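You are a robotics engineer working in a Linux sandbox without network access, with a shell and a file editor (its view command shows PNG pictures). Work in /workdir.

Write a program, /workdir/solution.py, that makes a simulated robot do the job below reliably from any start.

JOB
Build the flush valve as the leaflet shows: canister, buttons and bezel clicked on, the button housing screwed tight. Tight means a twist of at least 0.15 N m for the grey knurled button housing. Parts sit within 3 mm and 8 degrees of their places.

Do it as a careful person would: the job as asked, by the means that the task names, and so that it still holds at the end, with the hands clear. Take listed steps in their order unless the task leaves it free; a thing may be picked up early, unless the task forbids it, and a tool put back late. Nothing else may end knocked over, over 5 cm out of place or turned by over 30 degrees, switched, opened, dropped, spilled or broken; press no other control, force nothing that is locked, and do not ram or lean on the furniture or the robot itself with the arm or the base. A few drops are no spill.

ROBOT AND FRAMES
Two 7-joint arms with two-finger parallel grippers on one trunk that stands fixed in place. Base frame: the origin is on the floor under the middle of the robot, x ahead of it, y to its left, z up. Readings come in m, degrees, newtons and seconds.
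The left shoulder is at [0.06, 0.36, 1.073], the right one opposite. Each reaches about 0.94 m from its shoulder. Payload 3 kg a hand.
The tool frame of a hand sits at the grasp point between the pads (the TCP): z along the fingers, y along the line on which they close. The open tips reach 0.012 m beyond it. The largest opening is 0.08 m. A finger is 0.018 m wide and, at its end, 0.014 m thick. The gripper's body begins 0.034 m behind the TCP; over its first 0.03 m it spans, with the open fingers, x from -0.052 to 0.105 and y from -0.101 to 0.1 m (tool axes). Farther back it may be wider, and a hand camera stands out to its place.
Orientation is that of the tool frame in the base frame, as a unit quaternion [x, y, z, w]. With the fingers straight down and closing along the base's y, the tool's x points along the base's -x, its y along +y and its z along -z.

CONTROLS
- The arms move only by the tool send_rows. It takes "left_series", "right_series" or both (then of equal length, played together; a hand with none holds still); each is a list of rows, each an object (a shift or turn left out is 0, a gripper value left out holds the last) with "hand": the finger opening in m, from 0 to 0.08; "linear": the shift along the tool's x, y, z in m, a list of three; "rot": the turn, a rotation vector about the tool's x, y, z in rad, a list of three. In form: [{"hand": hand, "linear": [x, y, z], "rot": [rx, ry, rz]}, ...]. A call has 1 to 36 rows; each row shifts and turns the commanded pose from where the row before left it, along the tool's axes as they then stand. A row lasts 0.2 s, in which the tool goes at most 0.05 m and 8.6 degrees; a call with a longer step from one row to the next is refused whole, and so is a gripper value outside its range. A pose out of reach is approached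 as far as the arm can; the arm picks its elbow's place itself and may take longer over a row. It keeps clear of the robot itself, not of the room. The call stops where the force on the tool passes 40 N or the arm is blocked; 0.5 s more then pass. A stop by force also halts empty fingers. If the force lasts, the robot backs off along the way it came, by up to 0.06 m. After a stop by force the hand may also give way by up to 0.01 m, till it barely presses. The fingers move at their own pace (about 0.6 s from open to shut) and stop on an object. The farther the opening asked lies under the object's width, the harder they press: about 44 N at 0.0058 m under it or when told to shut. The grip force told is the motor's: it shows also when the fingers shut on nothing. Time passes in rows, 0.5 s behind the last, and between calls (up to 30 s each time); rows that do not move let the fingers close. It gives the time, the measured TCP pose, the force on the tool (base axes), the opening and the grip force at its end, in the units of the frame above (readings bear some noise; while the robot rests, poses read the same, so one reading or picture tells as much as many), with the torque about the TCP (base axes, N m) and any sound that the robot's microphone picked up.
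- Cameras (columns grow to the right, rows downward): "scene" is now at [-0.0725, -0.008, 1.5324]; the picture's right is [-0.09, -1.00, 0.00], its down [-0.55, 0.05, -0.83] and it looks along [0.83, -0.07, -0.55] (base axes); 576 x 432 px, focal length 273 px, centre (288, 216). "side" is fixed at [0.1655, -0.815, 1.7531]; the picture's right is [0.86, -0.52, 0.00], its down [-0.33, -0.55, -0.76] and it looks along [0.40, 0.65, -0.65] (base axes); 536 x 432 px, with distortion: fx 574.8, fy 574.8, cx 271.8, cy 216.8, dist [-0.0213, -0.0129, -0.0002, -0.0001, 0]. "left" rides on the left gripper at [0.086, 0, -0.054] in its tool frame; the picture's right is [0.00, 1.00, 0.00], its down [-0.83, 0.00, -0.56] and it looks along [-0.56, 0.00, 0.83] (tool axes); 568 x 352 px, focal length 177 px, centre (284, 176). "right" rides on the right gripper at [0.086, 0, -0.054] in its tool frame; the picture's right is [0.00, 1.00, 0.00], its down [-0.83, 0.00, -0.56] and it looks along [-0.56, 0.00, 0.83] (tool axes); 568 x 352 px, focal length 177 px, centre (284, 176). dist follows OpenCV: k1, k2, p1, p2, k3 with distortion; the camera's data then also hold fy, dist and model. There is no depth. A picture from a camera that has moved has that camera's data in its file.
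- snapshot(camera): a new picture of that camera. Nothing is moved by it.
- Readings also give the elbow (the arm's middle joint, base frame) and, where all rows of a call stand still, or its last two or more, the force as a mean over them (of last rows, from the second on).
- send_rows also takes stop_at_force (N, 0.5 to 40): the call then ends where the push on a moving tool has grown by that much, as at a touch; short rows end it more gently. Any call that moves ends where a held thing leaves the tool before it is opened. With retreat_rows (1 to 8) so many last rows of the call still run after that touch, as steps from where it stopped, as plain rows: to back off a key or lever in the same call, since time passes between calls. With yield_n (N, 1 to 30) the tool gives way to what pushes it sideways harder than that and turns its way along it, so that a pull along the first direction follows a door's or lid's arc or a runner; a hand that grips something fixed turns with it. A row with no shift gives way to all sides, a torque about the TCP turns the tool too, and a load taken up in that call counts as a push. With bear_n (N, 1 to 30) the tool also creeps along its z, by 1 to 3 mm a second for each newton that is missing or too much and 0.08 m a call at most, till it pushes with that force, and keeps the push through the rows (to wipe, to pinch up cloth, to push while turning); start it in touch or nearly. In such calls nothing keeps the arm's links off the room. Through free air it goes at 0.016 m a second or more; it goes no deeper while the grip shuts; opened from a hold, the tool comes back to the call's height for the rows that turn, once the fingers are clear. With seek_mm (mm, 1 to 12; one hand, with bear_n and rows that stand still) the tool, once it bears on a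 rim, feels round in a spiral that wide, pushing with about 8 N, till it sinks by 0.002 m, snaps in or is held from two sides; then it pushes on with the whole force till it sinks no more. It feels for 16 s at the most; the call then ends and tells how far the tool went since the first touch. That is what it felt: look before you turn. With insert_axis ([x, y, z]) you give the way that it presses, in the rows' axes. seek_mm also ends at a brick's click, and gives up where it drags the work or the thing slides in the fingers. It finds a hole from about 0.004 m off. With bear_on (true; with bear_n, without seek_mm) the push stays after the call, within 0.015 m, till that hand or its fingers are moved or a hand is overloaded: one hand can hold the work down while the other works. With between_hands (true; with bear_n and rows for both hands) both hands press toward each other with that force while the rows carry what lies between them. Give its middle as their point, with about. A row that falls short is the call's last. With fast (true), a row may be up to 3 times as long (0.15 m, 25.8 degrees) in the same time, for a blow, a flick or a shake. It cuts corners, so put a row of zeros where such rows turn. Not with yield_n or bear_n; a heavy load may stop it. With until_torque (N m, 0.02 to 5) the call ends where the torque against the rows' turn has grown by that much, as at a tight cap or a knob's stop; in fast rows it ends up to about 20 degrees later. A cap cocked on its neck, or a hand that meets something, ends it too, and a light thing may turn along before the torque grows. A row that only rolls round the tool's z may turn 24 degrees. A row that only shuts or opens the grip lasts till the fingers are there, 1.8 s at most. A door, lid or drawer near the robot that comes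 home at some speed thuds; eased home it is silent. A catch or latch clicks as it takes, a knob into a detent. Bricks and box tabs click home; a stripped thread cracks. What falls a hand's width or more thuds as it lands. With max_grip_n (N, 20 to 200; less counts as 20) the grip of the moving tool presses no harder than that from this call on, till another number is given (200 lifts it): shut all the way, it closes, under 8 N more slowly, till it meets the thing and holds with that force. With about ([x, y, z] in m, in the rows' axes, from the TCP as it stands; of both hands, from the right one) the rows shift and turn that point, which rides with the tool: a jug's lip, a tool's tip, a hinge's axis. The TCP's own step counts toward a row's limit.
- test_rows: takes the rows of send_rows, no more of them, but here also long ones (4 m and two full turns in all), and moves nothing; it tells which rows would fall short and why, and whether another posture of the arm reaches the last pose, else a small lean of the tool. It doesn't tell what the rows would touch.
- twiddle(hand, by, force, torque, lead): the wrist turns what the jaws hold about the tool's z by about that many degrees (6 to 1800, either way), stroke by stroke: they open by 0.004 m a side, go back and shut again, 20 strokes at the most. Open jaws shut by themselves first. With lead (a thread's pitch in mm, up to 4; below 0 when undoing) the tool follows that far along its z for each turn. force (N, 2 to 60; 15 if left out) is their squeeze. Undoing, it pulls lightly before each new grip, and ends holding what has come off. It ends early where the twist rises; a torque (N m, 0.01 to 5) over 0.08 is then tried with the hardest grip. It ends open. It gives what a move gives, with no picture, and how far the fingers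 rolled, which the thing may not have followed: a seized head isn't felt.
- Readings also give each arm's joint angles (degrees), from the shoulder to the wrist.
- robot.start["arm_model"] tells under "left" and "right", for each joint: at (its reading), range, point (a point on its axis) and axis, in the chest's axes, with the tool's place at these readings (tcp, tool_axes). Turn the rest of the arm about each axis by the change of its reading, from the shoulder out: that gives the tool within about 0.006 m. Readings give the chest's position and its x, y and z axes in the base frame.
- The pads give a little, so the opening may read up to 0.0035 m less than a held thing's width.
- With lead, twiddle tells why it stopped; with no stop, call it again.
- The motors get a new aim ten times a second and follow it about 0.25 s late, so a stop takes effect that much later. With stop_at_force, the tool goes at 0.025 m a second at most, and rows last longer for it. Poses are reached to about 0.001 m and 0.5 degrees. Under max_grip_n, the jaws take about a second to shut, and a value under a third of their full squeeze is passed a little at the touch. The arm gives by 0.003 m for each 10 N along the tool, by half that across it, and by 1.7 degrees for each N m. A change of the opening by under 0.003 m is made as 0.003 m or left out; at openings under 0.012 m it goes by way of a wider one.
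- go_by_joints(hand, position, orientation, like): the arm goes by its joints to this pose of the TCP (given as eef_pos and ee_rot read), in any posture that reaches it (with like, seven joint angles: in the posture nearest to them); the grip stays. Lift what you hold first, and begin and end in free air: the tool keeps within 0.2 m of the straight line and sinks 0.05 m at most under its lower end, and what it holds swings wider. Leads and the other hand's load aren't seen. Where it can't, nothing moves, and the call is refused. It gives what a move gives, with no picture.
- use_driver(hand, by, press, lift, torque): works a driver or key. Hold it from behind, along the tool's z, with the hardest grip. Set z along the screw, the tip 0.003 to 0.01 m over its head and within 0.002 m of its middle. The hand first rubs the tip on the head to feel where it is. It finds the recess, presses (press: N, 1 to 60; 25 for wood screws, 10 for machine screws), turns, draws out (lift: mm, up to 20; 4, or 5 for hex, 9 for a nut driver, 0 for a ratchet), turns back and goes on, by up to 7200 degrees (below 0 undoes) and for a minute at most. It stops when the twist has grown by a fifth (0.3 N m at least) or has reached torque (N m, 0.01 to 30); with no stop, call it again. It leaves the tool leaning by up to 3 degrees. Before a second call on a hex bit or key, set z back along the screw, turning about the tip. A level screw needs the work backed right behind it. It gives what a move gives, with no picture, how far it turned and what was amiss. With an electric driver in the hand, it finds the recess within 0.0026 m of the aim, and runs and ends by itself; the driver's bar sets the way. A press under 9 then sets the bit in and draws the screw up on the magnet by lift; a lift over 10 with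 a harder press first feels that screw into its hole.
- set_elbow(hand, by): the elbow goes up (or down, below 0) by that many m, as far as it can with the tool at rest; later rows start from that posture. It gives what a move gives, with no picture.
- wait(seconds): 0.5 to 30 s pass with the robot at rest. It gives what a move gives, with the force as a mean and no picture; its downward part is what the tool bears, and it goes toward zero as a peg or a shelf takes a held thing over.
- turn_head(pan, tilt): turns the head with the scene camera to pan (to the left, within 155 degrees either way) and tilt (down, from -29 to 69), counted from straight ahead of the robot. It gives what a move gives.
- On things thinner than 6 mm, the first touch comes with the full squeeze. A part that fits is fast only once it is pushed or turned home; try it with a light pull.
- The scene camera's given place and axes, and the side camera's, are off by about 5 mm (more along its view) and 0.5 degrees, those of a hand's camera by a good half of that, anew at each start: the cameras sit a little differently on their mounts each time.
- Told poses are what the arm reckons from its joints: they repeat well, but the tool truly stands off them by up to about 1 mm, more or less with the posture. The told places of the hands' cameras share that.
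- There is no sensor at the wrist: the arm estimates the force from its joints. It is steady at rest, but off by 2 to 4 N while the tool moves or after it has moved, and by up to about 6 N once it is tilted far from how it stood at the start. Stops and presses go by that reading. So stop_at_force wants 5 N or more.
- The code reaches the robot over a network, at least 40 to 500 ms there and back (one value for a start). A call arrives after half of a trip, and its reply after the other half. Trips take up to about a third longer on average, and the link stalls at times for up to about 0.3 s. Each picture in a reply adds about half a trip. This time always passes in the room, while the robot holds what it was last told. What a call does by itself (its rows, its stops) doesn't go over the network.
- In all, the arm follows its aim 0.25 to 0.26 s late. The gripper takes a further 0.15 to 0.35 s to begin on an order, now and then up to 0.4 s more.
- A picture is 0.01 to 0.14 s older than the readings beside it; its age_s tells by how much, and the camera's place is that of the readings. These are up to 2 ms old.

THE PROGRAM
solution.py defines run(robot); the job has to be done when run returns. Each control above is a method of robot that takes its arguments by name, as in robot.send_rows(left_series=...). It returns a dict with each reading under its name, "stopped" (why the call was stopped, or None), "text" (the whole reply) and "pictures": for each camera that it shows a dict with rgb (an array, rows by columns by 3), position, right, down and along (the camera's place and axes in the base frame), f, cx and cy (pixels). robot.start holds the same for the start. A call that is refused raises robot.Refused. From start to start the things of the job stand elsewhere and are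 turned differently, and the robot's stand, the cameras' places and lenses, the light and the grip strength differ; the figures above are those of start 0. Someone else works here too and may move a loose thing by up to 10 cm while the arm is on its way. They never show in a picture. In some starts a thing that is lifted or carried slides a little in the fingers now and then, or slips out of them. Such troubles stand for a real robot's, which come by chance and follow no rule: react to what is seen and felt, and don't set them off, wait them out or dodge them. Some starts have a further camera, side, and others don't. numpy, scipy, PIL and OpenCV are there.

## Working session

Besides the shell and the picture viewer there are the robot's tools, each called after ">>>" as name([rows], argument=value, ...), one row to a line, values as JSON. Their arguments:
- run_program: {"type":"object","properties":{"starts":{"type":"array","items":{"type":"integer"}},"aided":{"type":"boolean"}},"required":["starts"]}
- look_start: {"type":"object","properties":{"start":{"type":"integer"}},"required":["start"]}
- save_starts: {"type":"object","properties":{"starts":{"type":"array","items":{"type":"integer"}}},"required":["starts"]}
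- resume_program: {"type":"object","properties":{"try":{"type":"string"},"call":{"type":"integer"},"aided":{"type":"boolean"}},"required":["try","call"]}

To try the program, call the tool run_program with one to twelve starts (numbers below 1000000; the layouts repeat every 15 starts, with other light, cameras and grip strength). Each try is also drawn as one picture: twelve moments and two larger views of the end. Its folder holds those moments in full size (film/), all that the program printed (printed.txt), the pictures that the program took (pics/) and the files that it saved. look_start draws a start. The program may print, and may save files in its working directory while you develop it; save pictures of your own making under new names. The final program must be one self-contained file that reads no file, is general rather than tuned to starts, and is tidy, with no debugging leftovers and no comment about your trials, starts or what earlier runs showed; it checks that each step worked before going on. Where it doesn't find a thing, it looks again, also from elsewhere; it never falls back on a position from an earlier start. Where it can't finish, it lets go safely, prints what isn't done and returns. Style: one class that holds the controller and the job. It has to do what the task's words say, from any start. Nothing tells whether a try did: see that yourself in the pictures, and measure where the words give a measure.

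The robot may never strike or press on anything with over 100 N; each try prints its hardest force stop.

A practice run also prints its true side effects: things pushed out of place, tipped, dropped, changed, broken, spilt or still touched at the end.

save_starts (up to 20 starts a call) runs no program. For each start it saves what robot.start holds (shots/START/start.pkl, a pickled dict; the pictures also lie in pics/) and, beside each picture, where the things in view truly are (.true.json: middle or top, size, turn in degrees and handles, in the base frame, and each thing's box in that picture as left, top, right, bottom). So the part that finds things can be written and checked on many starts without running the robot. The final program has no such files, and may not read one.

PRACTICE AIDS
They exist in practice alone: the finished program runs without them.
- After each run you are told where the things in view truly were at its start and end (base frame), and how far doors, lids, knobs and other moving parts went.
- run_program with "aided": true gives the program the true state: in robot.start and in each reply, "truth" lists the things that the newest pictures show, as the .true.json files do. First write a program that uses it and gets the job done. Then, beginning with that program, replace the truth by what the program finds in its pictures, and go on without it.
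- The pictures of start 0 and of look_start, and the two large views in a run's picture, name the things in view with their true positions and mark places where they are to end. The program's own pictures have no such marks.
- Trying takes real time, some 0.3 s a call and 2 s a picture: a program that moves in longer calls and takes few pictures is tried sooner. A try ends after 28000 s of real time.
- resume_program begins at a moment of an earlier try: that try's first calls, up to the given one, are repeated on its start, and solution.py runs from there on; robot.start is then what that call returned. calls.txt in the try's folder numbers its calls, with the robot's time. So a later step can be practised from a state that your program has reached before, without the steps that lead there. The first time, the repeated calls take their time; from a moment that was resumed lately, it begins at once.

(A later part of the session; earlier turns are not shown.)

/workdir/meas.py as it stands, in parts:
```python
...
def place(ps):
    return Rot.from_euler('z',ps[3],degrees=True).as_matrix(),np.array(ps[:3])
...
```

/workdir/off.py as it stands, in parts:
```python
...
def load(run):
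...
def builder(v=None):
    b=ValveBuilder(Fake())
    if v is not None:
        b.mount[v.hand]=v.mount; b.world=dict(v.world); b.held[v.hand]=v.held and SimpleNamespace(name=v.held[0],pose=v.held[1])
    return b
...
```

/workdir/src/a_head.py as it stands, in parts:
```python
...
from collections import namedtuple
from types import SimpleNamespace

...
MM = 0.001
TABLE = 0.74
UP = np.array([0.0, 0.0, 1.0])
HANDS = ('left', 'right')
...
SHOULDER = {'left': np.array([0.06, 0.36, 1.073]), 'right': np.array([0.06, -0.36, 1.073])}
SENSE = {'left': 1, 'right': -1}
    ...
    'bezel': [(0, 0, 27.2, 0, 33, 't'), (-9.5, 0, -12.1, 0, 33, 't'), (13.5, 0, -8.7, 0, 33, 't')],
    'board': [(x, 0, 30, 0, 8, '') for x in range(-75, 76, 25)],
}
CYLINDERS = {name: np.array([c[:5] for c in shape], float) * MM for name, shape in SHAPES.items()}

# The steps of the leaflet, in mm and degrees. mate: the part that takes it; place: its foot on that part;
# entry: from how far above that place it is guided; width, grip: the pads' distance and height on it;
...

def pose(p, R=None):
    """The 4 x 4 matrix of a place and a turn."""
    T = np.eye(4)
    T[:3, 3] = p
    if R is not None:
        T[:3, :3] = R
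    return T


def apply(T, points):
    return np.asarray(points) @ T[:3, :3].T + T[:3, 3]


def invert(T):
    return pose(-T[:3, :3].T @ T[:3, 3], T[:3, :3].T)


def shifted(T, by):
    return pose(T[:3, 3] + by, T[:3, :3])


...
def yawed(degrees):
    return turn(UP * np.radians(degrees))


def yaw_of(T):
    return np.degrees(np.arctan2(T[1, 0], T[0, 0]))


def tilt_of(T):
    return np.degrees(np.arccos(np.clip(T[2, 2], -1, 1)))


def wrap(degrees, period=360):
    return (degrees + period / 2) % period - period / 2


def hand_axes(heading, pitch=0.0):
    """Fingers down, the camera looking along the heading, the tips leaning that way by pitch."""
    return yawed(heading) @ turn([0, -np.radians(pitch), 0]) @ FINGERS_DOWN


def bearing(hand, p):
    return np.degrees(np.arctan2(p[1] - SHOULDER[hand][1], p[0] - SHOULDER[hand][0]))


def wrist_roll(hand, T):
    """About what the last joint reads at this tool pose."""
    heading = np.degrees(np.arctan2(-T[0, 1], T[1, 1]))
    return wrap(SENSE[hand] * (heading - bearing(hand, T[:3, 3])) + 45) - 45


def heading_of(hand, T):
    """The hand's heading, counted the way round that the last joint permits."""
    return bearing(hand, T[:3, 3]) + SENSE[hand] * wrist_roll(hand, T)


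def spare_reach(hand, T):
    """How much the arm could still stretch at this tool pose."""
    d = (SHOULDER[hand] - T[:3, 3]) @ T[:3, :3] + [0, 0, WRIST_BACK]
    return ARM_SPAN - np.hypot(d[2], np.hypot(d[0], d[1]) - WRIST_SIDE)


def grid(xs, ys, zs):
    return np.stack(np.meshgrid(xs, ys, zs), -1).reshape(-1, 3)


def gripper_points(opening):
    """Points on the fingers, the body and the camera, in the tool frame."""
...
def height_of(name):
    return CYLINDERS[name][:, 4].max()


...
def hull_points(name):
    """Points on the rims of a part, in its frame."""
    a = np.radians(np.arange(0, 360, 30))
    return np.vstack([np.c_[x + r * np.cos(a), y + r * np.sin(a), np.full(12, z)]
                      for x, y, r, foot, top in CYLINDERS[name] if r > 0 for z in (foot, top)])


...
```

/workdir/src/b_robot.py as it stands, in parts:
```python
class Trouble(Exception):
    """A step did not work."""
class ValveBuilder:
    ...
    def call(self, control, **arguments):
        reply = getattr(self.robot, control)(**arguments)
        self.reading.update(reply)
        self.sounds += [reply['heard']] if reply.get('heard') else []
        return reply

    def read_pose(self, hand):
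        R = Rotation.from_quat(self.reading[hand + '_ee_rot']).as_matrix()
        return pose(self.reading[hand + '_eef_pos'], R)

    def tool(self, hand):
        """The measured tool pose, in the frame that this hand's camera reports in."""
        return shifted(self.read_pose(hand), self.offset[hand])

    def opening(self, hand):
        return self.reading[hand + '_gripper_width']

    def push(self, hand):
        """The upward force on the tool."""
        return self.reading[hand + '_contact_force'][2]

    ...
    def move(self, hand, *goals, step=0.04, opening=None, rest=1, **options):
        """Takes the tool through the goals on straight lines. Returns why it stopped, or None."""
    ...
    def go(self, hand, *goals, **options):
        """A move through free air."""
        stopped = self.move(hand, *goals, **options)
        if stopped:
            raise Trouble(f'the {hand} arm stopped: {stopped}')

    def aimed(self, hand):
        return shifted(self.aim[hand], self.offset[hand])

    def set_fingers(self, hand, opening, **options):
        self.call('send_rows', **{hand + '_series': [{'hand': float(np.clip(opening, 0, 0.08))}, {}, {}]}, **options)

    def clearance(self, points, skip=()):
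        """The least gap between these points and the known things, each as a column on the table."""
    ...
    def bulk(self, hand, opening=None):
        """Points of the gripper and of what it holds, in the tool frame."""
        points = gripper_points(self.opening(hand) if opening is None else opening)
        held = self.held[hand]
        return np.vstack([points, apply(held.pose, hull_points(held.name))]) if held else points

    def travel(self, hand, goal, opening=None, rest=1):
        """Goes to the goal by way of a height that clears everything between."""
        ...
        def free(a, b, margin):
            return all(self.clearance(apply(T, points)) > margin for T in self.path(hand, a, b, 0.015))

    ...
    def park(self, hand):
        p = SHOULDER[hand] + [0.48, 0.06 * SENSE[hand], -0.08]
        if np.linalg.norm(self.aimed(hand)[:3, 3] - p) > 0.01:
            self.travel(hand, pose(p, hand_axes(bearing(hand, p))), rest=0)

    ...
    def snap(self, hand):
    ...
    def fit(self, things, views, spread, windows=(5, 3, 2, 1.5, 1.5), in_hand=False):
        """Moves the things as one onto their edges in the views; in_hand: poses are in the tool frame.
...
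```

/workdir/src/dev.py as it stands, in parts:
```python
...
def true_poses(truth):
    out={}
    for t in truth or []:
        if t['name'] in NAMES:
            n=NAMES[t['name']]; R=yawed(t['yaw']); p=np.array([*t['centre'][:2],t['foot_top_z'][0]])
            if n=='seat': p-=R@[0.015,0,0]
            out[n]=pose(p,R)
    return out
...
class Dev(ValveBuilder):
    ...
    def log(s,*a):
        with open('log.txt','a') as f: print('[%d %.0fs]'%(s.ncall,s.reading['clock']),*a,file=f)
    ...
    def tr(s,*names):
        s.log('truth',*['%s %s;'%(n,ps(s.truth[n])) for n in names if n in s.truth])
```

View /tmp/a.png

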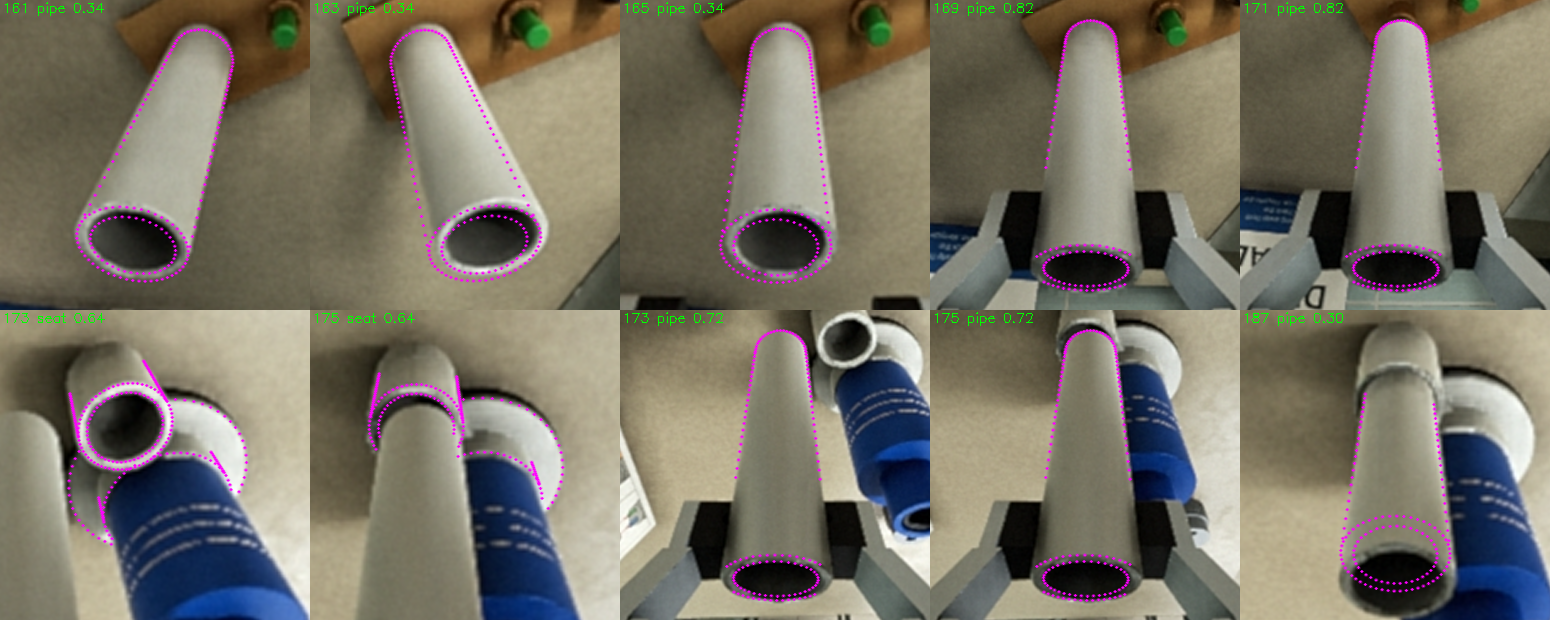

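View /tmp/b.png

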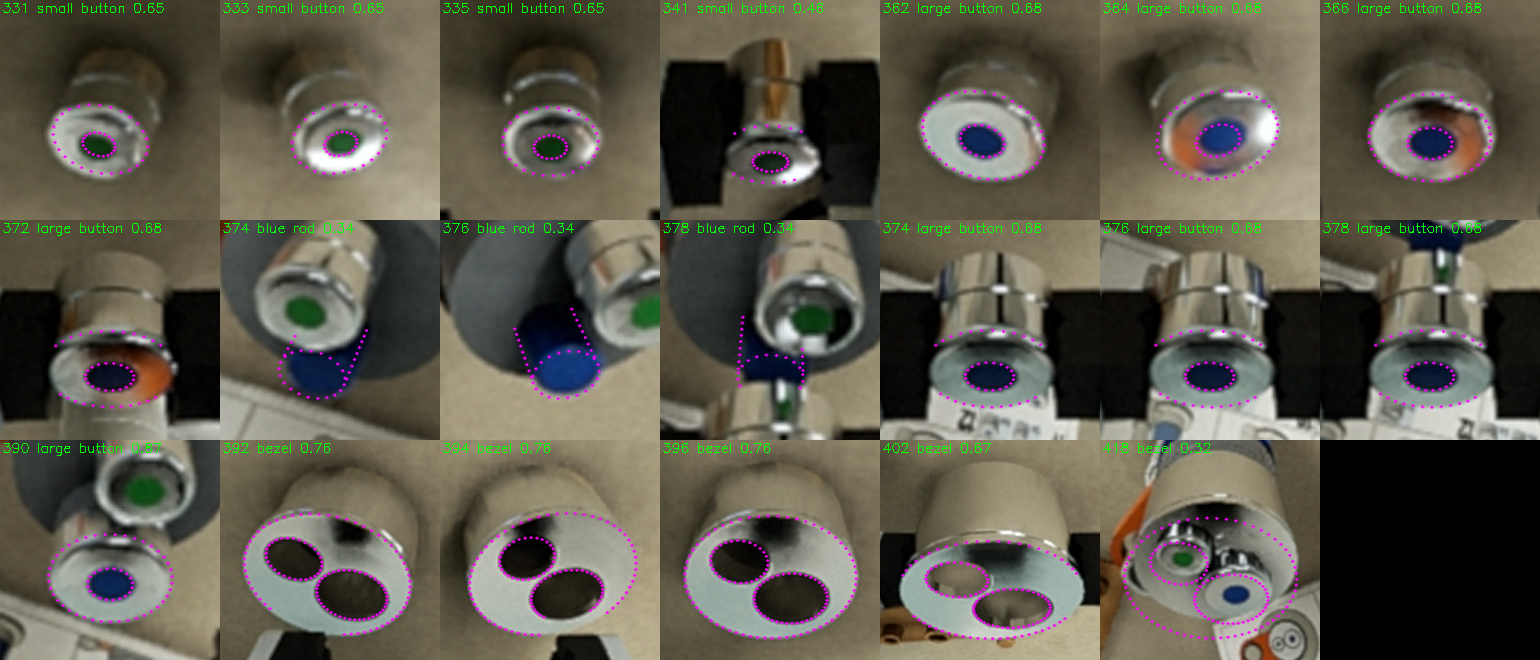

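```bash
cd /workdir; python - <<'E'
s=open('src/a_head.py').read()
a=s.index("# The steps of the leaflet"); b=s.index("def pose(p, R=None)")
s=s[:a]+'''# The steps of the leaflet, in mm, N and degrees. mate: the part that takes it; place: its foot on that
# part; entry: how far above that place it first meets something; width, grip: the pads' distance and
# least height on it; floor: how far the fingertips may go down; push: the force for threading it on;
# click: the force that clicks it home; symmetry: the turn after which it fits again (0: any).
Step = namedtuple('Step', 'mate place entry width grip floor push click symmetry')
STEPS = {
    'seat': Step(None, (0, 0, 0), 0, 13, 74, 36, 8, 0, 360),
    'washer': Step('seat', (0, 0, 36), 49, 46, 5, -10, 6, 0, 0),
    'tube': Step('seat', (0, 0, 42), 43, 22.6, 92, 0, 10, 0, 0),
    'float': Step('tube', (0, 0, 4), 100, 44.8, 25, 0, 8, 0, 0),
    'ring': Step('tube', (0, 0, 36), 68, 37.2, 0, 0, 7, 0, 0),
    'canister': Step('tube', (0, 0, -6), 110, 33, 102, 85, 12, 28, 0),
    'pipe': Step('seat', (58, 0, 22), 28, 30, 114, 0, 12, 0, 0),
    'brace': Step('canister', (29, 0, 85), 27, 45, 0, 0, 8, 0, 180),
    'housing': Step('canister', (0, 0, 101), 11, 48, 0, 21, 10, 0, 360),
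    'green rod': Step('housing', (13.5, 0, 24), 16, 9.5, 29, 0, 8, 0, 0),
    'blue rod': Step('housing', (-9.5, 0, 24), 16, 12.5, 29, 0, 8, 0, 0),
    'small button': Step('housing', (13.5, 0, 45), 9, 16.5, 0, 0, 11, 14, 0),
    'large button': Step('housing', (-9.5, 0, 45), 9, 24, 0, 0, 11, 14, 0),
    'bezel': Step('housing', (0, 0, 24.5), 38.5, 54.5, 24, 0, 9, 18, 360),
}
PLAY = 0.012
THREAD_TURN, TIGHT = 750, 0.40
NUDGES = [r * MM * np.array([np.cos(a), np.sin(a), 0]) for r, count in ((0, 1), (0.7, 4), (1.4, 6))
          for a in np.arange(count) * 2 * np.pi / count + r]


'''+s[b:]
s=s.replace("""    'board': [(x, 0, 30, 0, 8, '') for x in range(-75, 76, 25)],""","""    'board': [(x, 0, 30, 0, 8, '') for x in range(-75, 76, 25)]
             + [(-70, 0, 6, 8, 28, ''), (-15, 0, 10, 8, 18, ''), (25, 0, 8, 8, 18, ''), (70, 0, 11, 8, 35, '')],""")
open('src/a_head.py','w').write(s)
E
cat > src/c_job.py <<'E'

    # ------------------------------------------------------------------ planning

    def goal(self, name):
        """Where a part is to go, judging by the part that takes it."""
        step = STEPS[name]
        mate = self.world[step.mate]
        yaw = yaw_of(mate)
        if step.mate == 'canister':
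            along = self.world['pipe'][:3, 3] + self.world['pipe'][:3, 2] * 0.11 - mate[:3, 3]
            yaw = np.degrees(np.arctan2(along[1], along[0])) + THREAD_TURN * (name == 'housing')
        return pose(mate[:3, 3], yawed(yaw)) @ pose(np.array(step.place) * MM)

    def rate(self, hand, T, points, skip, rise, slack=0.0):
        """How good a tool pose is (below 0: no good), and how far within slack it must be raised to be free."""
        roll = wrist_roll(hand, T)
        reach = min(spare_reach(hand, shifted(T, UP * z)) for z in (0, rise)) - 0.01
        points, raised = apply(T, points), 0.0
        if reach < 0 or not -195 < roll < 105 or points[:, 2].min() < TABLE + 0.001:
            return -1.0, 0.0
        while (gap := self.clearance(points + UP * raised, skip) - 0.002) < 0:
            raised += max(-gap, 0.001)
            if raised > slack:
                return -1.0, 0.0
        lean = 180 - tilt_of(T)
        return (3 + min(gap / 0.02, 1) + min(reach / 0.03, 1) - abs(roll) * (1 + lean / 5) / 900
                - lean / 100 - raised / 0.05), raised

    def plan(self, name, goal, entry):
        """The best hand and tool poses to take a part where it stands and to let go of it at the goal."""
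        step, T = STEPS[name], self.world[name]
        points = gripper_points(step.width * MM + PLAY)
        slack = 0 if step.click or name == 'housing' else max(entry - 0.008, 0)
        plans = []
        for hand, pitch in product(HANDS, range(0, 56, 5)):
            tips = 0.012 * np.cos(np.radians(pitch)) + 0.009 * np.sin(np.radians(pitch))
            height = max(step.grip * MM, step.floor * MM + tips + 0.0025)
            here, there = T[:3, 3] + UP * height, goal[:3, 3] + UP * height
            rolls = SENSE[hand] * (np.arange(-190, 101, 10) if pitch == 0 else np.arange(-90, 91, 10))
            headings = yaw_of(T) + np.array([0, 180]) if name == 'brace' else bearing(hand, here) + rolls
            picks = [pose(here, hand_axes(heading, pitch)) for heading in headings]
            picks = sorted(((self.rate(hand, P, points, [name], 0.05)[0], P) for P in picks), key=lambda p: -p[0])
            for first, P in picks if step.symmetry else picks[:1]:
                if first > 0:
                    turns = (yaw_of(goal) - yaw_of(T) + np.arange(0, 360, step.symmetry) if step.symmetry
                             else bearing(hand, there) + rolls - heading_of(hand, P))
                    for Q in (pose(there, yawed(by) @ P[:3, :3]) for by in turns):
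                        second, drop = self.rate(hand, Q, points, [name], entry + 0.02, slack)
                        if second > 0:
                            plans.append(SimpleNamespace(score=first + second, hand=hand, pick=P, place=Q, drop=drop))
        if not plans:
            raise Trouble(f'no arm can take the {name} to its place')
        return max(plans, key=lambda plan: plan.score)

    # ------------------------------------------------------------------ handling

    def look(self, hand, hover, opening=None):
        """Pictures from both sides of the hover pose, where there is room, and then from that pose."""
        views = []
        first = np.sign(hover[:3, 1] @ (self.aimed(hand) - hover)[:3, 3]) or 1
        for side in (first, -first):
            for shift, rise in ((0.045, 0.01), (0.03, 0.01), (0.045, 0.04), (0.03, 0.04)):
                T = shifted(hover, hover[:3, 1] * side * shift + UP * rise)
                if spare_reach(hand, T) > 0.006 and self.clearance(apply(T, self.bulk(hand, opening))) > 0.008:
                    self.travel(hand, T, opening, rest=2)
                    views.append(self.snap(hand))
                    break
        self.travel(hand, hover, opening, rest=2)
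        return views + [self.snap(hand)]

    def settle(self, hand, goal, point):
        """Comes down on the goal, and again until a point that rides with the tool is well over its mark."""
        for attempt in range(4):
            self.go(hand, *[shifted(goal, UP * 0.005)][:attempt], goal, step=0.005, rest=2)
            miss = apply(self.tool(hand), point) - apply(goal, point)
            self.log('   settle', miss * 1000)
            if np.linalg.norm(miss[:2]) < (0.3 + 0.1 * attempt) * MM:
                break

    def measure_loose(self, name, views):
        lean = 1.5 if name in ('pipe', 'green rod', 'blue rod') else 0
        found, share = self.fit({name: self.world[name]}, views, (3, 3, 1, lean, lean, 10))
        if share < 0.25:
            raise Trouble(f'the {name} is not where it was')
        self.world.update(found)

    def measure_valve(self, mate, views):
        """Measures the valve as a whole, and then the part of it that matters now."""
        found, share = self.fit({name: self.world[name] for name in self.built}, views, (3, 3, 1, 0, 0, 4))
        if share < 0.25:
            raise Trouble('the valve is not where it was')
        self.world.update(found)
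        names = self.built[self.built.index(mate):] if mate == 'housing' else [mate]
        self.world.update(self.fit({name: self.world[name] for name in names}, views, (1, 1, 0.5, 0, 0, 3),
                                   windows=(3, 2, 1.5, 1.5))[0])

    def measure_held(self, hand, views):
        held = self.held[hand]
        found, share = self.fit({held.name: held.pose}, views, (0.6, 1, 0.5, 0.5, 0.7, 0.7), in_hand=True)
        held.pose = found[held.name]

    def grasp(self, hand, name, pick):
        """Looks at a part from close by and shuts the fingers on it."""
        width = STEPS[name].width * MM
        grip = invert(self.world[name]) @ pick
        hover = shifted(pick, UP * (height_of(name) - grip[2, 3] + 0.028))
        views = self.look(hand, hover, width + PLAY)
        if name in self.built:
            self.measure_valve(name, views)
        else:
            self.measure_loose(name, views)
        pick = self.world[name] @ grip
        self.go(hand, shifted(pick, UP * (hover[2, 3] - pick[2, 3] - 0.008)), rest=0)
        if self.move(hand, shifted(pick, UP * 0.004), step=0.005, rest=0, stop_at_force=12):
            raise Trouble(f'the fingers met something on their way down to the {name}')
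        self.settle(hand, pick, np.zeros(3))
        self.set_fingers(hand, 0)
        self.log('grip', self.opening(hand) * 1000, self.reading[hand + '_grasp_force'], self.reading[hand + '_contact_force'])
        if abs(self.opening(hand) + 0.001 - width) > 0.003:
            raise Trouble(f'the fingers did not shut on the {name}')
        inside = invert(self.tool(hand)) @ self.world.pop(name)
        inside[1, 3] = -inside[1, :3] @ grip[:3, 3]
        self.held[hand] = SimpleNamespace(name=name, pose=inside)

    def release(self, hand):
        """Opens the fingers and draws them up clear of everything under them."""
        name = self.held[hand].name
        T = self.tool(hand) @ self.held[hand].pose
        self.set_fingers(hand, STEPS[name].width * MM + PLAY)
        self.held[hand], self.world[name] = None, T
        rise = 0.02
        while self.clearance(apply(shifted(self.aimed(hand), UP * rise), self.bulk(hand, 0))) < 0.012:
            rise += 0.005
        self.go(hand, shifted(self.aimed(hand), UP * rise), step=0.015, rest=2)

    def carrying_pose(self, plan, goal, rise):
        """The tool pose that has the held part upright, this far over the goal."""
        held = self.held[plan.hand]
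        yaw, symmetry = yaw_of(plan.place @ held.pose), STEPS[held.name].symmetry
        if symmetry:
            yaw += wrap(yaw_of(goal) - yaw, symmetry)
        return pose(goal[:3, 3] + UP * rise, yawed(yaw)) @ invert(held.pose)

    def level(self, hand, goal):
        """How far the held part's foot is over the goal."""
        return (self.tool(hand) @ self.held[hand].pose)[2, 3] - goal[2, 3]

    def state_of(self, hand, goal):
        T = self.tool(hand) @ self.held[hand].pose
        return (T[:3, 3] - goal[:3, 3]) * 1000, '%.2f' % tilt_of(T), self.reading[hand + '_contact_force'], self.opening(hand) * 1000

    def insert(self, name, plan):
        """Threads the held part on, as far as its place or as the fingers can follow it."""
        hand, step = plan.hand, STEPS[name]
        for _ in range(3):
            views = self.look(hand, self.carrying_pose(plan, self.goal(name), step.entry * MM + 0.012))
            self.measure_valve(step.mate, views)
            self.measure_held(hand, views)
            goal, level = self.goal(name), step.entry * MM
            for nudge in NUDGES:
                line = shifted(goal, nudge)
                self.settle(hand, self.carrying_pose(plan, line, level + 0.0025), self.held[hand].pose[:3, 3])
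                end = plan.drop or -0.003
                stopped = self.move(hand, self.carrying_pose(plan, line, max(level - 0.007, end)),
                                    step=step.push / 6000, stop_at_force=step.push)
                self.log('entry', bool(stopped), *self.state_of(hand, goal))
                if not stopped and level - 0.007 > end:
                    stopped = self.move(hand, self.carrying_pose(plan, line, end), step=0.003, stop_at_force=step.push)
                    self.log('down', bool(stopped), *self.state_of(hand, goal))
                level = self.level(hand, goal)
                if level < plan.drop + 0.003:
                    return
            self.go(hand, self.carrying_pose(plan, goal, step.entry * MM + 0.012), step=0.01)
        raise Trouble(f'the {name} does not go on')

    def click(self, hand, name, force, heard):
        """Presses the held part down, harder each time, until a snap is among the sounds since heard."""
        for force in np.linspace(force, min(force + 14, 35), 3):
            if self.sounds[heard:][-1:] != ['snap']:
                self.move(hand, shifted(self.aimed(hand), -UP * 0.025), step=0.002, stop_at_force=force)
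                self.log('click', force, *self.state_of(hand, self.goal(name)))
        if self.sounds[heard:][-1:] != ['snap']:
            raise Trouble(f'the {name} did not click')

    def twist(self, hand, degrees, press, **options):
        """Turns the held housing clockwise about its axis while pressing on it, and eases off again."""
        count = int(np.ceil(degrees / 8))
        rows = [{'rot': [0, 0, float(np.radians(degrees / count))]}] * count + [{}] * 3
        before = heading_of(hand, self.tool(hand))
        about = (self.held[hand].pose[:3, 3] * [1, 1, 0]).tolist()
        self.call('send_rows', **{hand + '_series': rows}, bear_n=press, about=about, **options)
        self.aim[hand] = shifted(self.read_pose(hand), -UP * self.push(hand) * 0.00055)
        self.log('twist %.0f' % degrees, self.tool(hand)[:3, 3] * 1000, 'roll %.0f' % wrist_roll(hand, self.tool(hand)),
                 self.reading[hand + '_contact_force'], self.reading[hand + '_moment'])
        return before - heading_of(hand, self.tool(hand))

    def unload(self, hand):
        for _ in range(3):
            if self.push(hand) > 4:
                T = self.tool(hand)
                self.aim[hand] = shifted(self.read_pose(hand), -UP * self.push(hand) * 0.00055)
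                self.move(hand, T, rest=2)

    def screw(self, hand):
        """Runs the held housing down its thread, stroke by stroke, until it takes a twist of TIGHT."""
        turned, twists = 0.0, []
        while np.mean(twists[-3:] or [0]) < TIGHT or len(twists) < 3:
            if turned > THREAD_TURN + 400:
                raise Trouble('the housing does not get tight')
            room = 145 + SENSE[hand] * (wrist_roll(hand, self.tool(hand)) + 45)
            if room < 10 or tilt_of(self.tool(hand)) < 178:
                self.unload(hand)
                self.release(hand)
                p = apply(self.world['housing'], UP * 0.0355)
                self.grasp(hand, 'housing', pose(p, hand_axes(bearing(hand, p) + 145 - 45 * SENSE[hand])))
                self.tr('housing', 'canister', 'seat')
            elif turned < THREAD_TURN - 40:
                turned += self.twist(hand, min(room, 100, THREAD_TURN - 35 - turned), 8, until_torque=0.45)
            else:
                turned += self.twist(hand, 2 if max(twists[-2:] or [0]) > 0.22 else 4, 26)
                twists.append(self.reading[hand + '_moment'][2])
        self.log('turned', turned)
        self.unload(hand)

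    def check(self, hand, name):
        """Makes sure by eye that a part has ended in its place."""
        found, share = self.fit({name: self.world[name]}, [self.snap(hand)], (1, 1, 1.5, 0, 0, 3))
        self.tr(name)

    def add(self, name):
        """Does one step of the leaflet."""
        step = STEPS[name]
        plan = self.plan(name, self.goal(name), step.entry * MM)
        hand = plan.hand
        self.log('=====', name, hand, 'pitch %.0f rolls %.0f %.0f drop %.0f' % (180 - tilt_of(plan.pick), wrist_roll(hand, plan.pick), wrist_roll(hand, plan.place), plan.drop * 1000))
        self.park(HANDS[hand == 'left'])
        self.grasp(hand, name, plan.pick)
        self.go(hand, shifted(self.aimed(hand), UP * 0.04), step=0.015)
        heard = len(self.sounds)
        self.insert(name, plan)
        if step.click:
            self.click(hand, name, step.click, heard)
        self.built.append(name)
        if name == 'housing':
            self.screw(hand)
        self.release(hand)
        if name != 'housing':
            self.world[name] = self.goal(name)
        self.check(hand, name)

    def set_down(self, plan, goal):
        hand = plan.hand
        self.travel(hand, self.carrying_pose(plan, goal, 0.005))
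        self.move(hand, self.carrying_pose(plan, goal, -0.003), step=0.002, stop_at_force=7)
        self.release(hand)

    def draw_seat_near(self):
        """Shifts the seat a little if one of the arms would have to stretch over it."""
        def stretch(T):
            return max(np.linalg.norm((T[:3, 3] - SHOULDER[hand])[:2]) for hand in HANDS)

        seat, hull = self.world['seat'], hull_points('seat')
        places = [shifted(seat, by) for by in grid(np.arange(-8, 1), np.arange(-8, 9), [0]) * 0.005
                  if np.linalg.norm(by) <= 0.04]
        places = [T for T in places if self.clearance(apply(T, hull) * [1, 1, 0] + UP * TABLE, ['seat']) > 0.015]
        best = min(places + [seat], key=lambda T: max(stretch(T), 0.755) + 0.1 * np.linalg.norm(T - seat))
        if stretch(seat) > 0.775 and stretch(seat) - stretch(best) > 0.01:
            plan = self.plan('seat', best, 0)
            self.log('===== seat', plan.hand, (best - seat)[:3, 3] * 1000)
            self.grasp(plan.hand, 'seat', plan.pick)
            self.go(plan.hand, shifted(self.aimed(plan.hand), UP * 0.005), step=0.003)
            self.set_down(plan, best)
E
sed -i 's/^from types import/from itertools import product\nfrom types import/' src/a_head.py
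cat > o2.py <<'E'
from off import *
def layout(s):
    th={}
    for f in glob.glob(f'shots/{s}/pics/*.true.json'):
        for t in json.load(open(f))['things']: th[t['name']]=t
    w=true_poses(th.values())
    if 'board' not in w: w['board']=pose((w['washer'][:3,3]+w['pipe'][:3,3])/2*[1,1,0]+UP*TABLE,w['pipe'][:3,:3])
    return w
if __name__=='__main__':
  for s in range(15):
    b=builder(); b.world=layout(s); b.built=['seat']; out=[]
    b.log=lambda *a:out.append(str(a)); b.grasp=lambda *a:None; b.go=lambda *a,**k:None; b.set_down=lambda p,g:b.world.update(seat=g)
    t=time.time(); b.draw_seat_near()
    for n in list(STEPS)[1:]:
        try:
            p=b.plan(n,b.goal(n),STEPS[n].entry*MM); out.append('%s:%s p%d %d>%d d%d %.1f'%(n[:4],p.hand[0],round(180-tilt_of(p.pick)),round(wrist_roll(p.hand,p.pick)),round(wrist_roll(p.hand,p.place)),round(p.drop*1000),p.score))
        except Trouble as e: out.append('**'+n+' FAIL**')
        b.world[n]=b.goal(n); b.built.append(n)
        if n=='housing': b.world[n]=b.world[n]@pose([0,0,-0.006],yawed(-THREAD_TURN))
    print(s,'%.1fs'%(time.time()-t),' | '.join(out))
E
python o2.py
```

```text
0 7.8s ('===== seat', 'left', array([-30., -25.,   0.])) | wash:r p0 -10>0 d12 7.8 | tube:l p25 0>0 d0 9.5 | floa:l p0 0>0 d43 8.1 | ring:l p0 0>0 d22 8.6 | cani:l p0 0>0 d0 9.4 | pipe:r p0 0>-30 d0 10.0 | brac:l p0 -76>88 d0 8.4 | hous:l p0 20>42 d0 9.8 | gree:r p0 0>0 d1 8.3 | blue:r p5 0>0 d2 8.1 | smal:r p0 -20>-10 d0 9.2 | larg:l p0 90>70 d0 8.5 | beze:l p0 0>-41 d0 9.3
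1 7.0s wash:r p5 -10>30 d12 7.6 | tube:l p45 0>0 d0 8.2 | floa:l p5 -10>0 d43 8.0 | ring:l p5 0>0 d21 8.5 | cani:l p5 0>0 d0 9.4 | pipe:r p0 0>80 d0 9.5 | brac:l p10 67>-28 d0 8.7 | hous:l p5 -60>11 d0 9.6 | gree:r p5 0>0 d2 8.1 | blue:r p5 0>40 d2 8.0 | smal:r p5 10>60 d0 9.0 | larg:r p10 30>70 d0 7.1 | beze:l p5 0>13 d0 9.2
2 6.5s wash:r p20 -20>-10 d9 7.3 | tube:l p5 0>0 d0 9.9 | floa:l p0 0>10 d44 8.2 | ring:l p0 -10>0 d22 8.6 | cani:l p45 0>0 d0 8.6 | pipe:r p10 0>-70 d0 9.6 | brac:l p0 -63>-52 d0 8.8 | hous:l p0 -50>-12 d0 9.8 | gree:r p10 0>0 d2 8.0 | blue:r p15 0>-20 d3 7.8 | smal:r p0 0>-50 d0 9.2 | larg:r p0 -120>-50 d0 8.5 | beze:r p0 0>6 d0 9.4
3 6.1s wash:r p15 -10>-20 d9 6.9 | tube:l p15 0>0 d0 9.7 | floa:l p0 10>0 d43 8.1 | ring:l p0 0>0 d22 8.6 | cani:l p10 0>0 d0 9.3 | pipe:r p10 0>-80 d0 9.5 | brac:l p10 -79>-47 d0 7.7 | hous:l p0 -70>-3 d0 9.7 | gree:r p15 0>0 d3 7.9 | blue:r p15 0>-30 d3 7.7 | smal:r p0 20>-60 d0 9.2 | larg:r p0 -110>-60 d0 8.1 | beze:r p0 0>32 d0 9.3
4 6.7s wash:r p15 10>0 d9 7.5 | tube:l p20 0>0 d0 9.6 | floa:l p0 10>0 d43 8.1 | ring:l p0 0>0 d22 8.6 | cani:l p5 0>0 d0 9.4 | pipe:r p10 0>-50 d0 9.6 | brac:l p0 -79>-71 d0 8.4 | hous:l p0 0>56 d0 9.8 | gree:r p10 0>0 d2 7.9 | blue:r p10 0>0 d2 7.9 | smal:r p5 10>-40 d0 7.4 | larg:r p0 -20>-30 d0 9.2 | beze:r p0 -10>0 d0 9.4
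5 9.3s ('===== seat', 'left', array([-30., -25.,   0.])) | wash:r p20 0>0 d9 7.4 | tube:l p15 0>0 d0 9.7 | floa:l p0 0>0 d43 8.1 | ring:l p0 -20>0 d22 8.6 | cani:l p45 0>0 d0 7.8 | pipe:r p0 0>-30 d0 10.0 | brac:l p0 -61>84 d0 9.1 | hous:l p0 50>33 d0 9.7 | gree:r p5 0>0 d2 8.1 | blue:r p10 0>0 d2 8.0 | smal:r p0 -70>-10 d0 9.1 | larg:r p5 10>-10 d0 8.4 | beze:l p0 50>0 d0 9.3
6 6.9s ('===== seat', 'left', array([-35., -15.,   0.])) | wash:r p15 0>0 d9 7.5 | tube:l p25 30>0 d0 9.3 | floa:l p5 90>10 d44 7.8 | ring:r p5 0>10 d22 8.5 | cani:l p20 0>0 d0 9.1 | pipe:r p0 0>-40 d0 10.0 | brac:l p0 -85>-80 d0 8.5 | hous:l p5 20>47 d0 9.6 | gree:r p5 10>0 d2 8.1 | blue:r p5 0>0 d2 8.0 | smal:r p5 0>-30 d0 9.1 | **large button FAIL** | beze:r p5 0>8 d0 9.2
7 8.5s ('===== seat', 'right', array([-35.,  15.,   0.])) | wash:r p10 0>0 d10 7.6 | tube:l p35 10>0 d0 9.1 | floa:l p5 0>0 d43 8.0 | ring:r p5 0>0 d21 8.5 | cani:l p45 0>0 d0 8.4 | pipe:r p0 0>-60 d0 9.9 | brac:l p15 -78>-65 d0 8.1 | hous:l p5 -60>-20 d0 9.4 | gree:r p5 0>0 d2 8.1 | blue:r p5 0>-10 d2 8.1 | smal:r p5 -70>-40 d0 8.8 | larg:l p10 20>-50 d0 8.5 | beze:r p5 -40>12 d0 9.1
8 8.8s ('===== seat', 'right', array([-30., -25.,   0.])) | wash:r p20 10>0 d9 7.4 | tube:l p10 0>0 d0 9.7 | floa:l p5 -10>0 d43 8.0 | ring:l p5 0>0 d21 8.5 | cani:l p10 0>0 d0 9.3 | pipe:r p10 0>-70 d0 9.6 | brac:l p20 -91>-61 d0 8.1 | hous:l p5 -30>-13 d0 9.6 | gree:r p15 0>0 d3 7.9 | blue:r p15 0>-20 d3 7.8 | smal:r p5 20>-40 d0 8.9 | larg:r p10 -40>-40 d0 8.5 | beze:l p10 0>12 d0 9.1
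9 7.1s ('===== seat', 'right', array([-40.,   0.,   0.])) | wash:r p15 10>0 d9 7.5 | tube:l p15 -10>0 d0 9.7 | floa:l p0 40>0 d43 8.1 | ring:l p0 0>0 d22 8.6 | cani:l p5 0>0 d0 9.4 | pipe:r p30 0>-20 d0 9.0 | brac:l p0 -46>84 d0 8.4 | hous:l p0 40>39 d0 9.7 | gree:r p30 0>0 d4 7.5 | blue:r p20 0>0 d3 7.7 | smal:r p0 -60>-10 d0 9.0 | larg:r p5 -10>-10 d0 8.7 | beze:r p0 0>29 d0 9.3
10 10.2s ('===== seat', 'left', array([-30., -25.,   0.])) | wash:r p5 -20>30 d12 7.6 | tube:l p5 -30>0 d0 9.8 | floa:l p5 20>0 d43 8.0 | ring:l p5 0>0 d21 8.5 | cani:l p10 0>0 d0 9.3 | pipe:r p5 0>60 d0 9.2 | brac:l p10 -105>-29 d0 8.5 | hous:l p5 -50>11 d0 9.6 | gree:r p5 0>0 d2 8.1 | blue:r p5 0>-50 d2 7.9 | smal:l p10 0>-10 d0 9.0 | larg:r p10 -10>70 d0 8.7 | beze:r p5 0>-9 d0 9.2
11 8.7s ('===== seat', 'right', array([-30.,  10.,   0.])) | wash:r p5 -20>-10 d12 7.6 | tube:l p20 -10>0 d0 9.5 | floa:l p0 0>0 d43 8.1 | ring:l p0 -40>0 d22 8.5 | cani:l p0 0>0 d0 9.4 | pipe:r p0 0>-70 d0 9.9 | brac:l p0 78>-55 d0 8.2 | hous:l p0 -60>-8 d0 9.7 | gree:r p0 0>0 d1 8.3 | blue:r p0 0>-20 d1 8.2 | smal:r p0 0>-50 d0 9.2 | larg:r p0 -190>-50 d0 9.0 | beze:r p0 0>9 d0 9.4
12 5.9s wash:r p0 20>0 d12 7.7 | tube:l p20 0>0 d0 9.6 | floa:l p0 0>0 d43 8.1 | ring:l p0 0>0 d22 8.6 | cani:l p45 0>0 d0 8.3 | pipe:r p10 0>-30 d0 9.7 | brac:l p0 88>87 d0 9.0 | hous:l p0 10>41 d0 9.8 | gree:r p10 0>0 d2 8.0 | blue:r p5 0>0 d2 8.1 | smal:r p0 0>-10 d0 8.9 | larg:r p20 -10>-10 d0 8.8 | beze:r p0 0>13 d0 9.4
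13 6.9s wash:r p0 10>-30 d12 7.8 | tube:l p5 80>0 d0 9.7 | floa:l p0 -60>0 d43 8.1 | ring:l p0 -30>0 d22 8.5 | cani:l p0 0>0 d0 9.5 | pipe:r p5 0>-90 d0 9.5 | brac:l p15 -89>-32 d0 8.5 | hous:l p0 -70>9 d0 9.7 | gree:r p5 10>0 d2 8.1 | blue:r p0 0>-50 d1 8.2 | smal:r p0 -70>-70 d0 9.0 | larg:r p0 -20>-70 d0 9.2 | beze:r p0 0>-35 d0 9.3
14 7.4s ('===== seat', 'right', array([-30.,  15.,   0.])) | wash:r p0 20>0 d12 7.8 | tube:l p35 -10>0 d0 9.0 | floa:l p5 30>0 d43 7.7 | ring:l p0 -30>0 d22 8.5 | cani:l p10 0>0 d0 9.2 | pipe:r p5 0>-50 d0 9.8 | brac:l p0 88>-69 d0 9.1 | hous:l p0 10>63 d0 9.7 | gree:r p5 0>0 d2 8.1 | blue:r p0 0>-10 d1 8.2 | smal:r p0 0>-30 d0 8.9 | larg:r p0 0>-30 d0 9.2 | beze:r p0 0>5 d0 9.4
```

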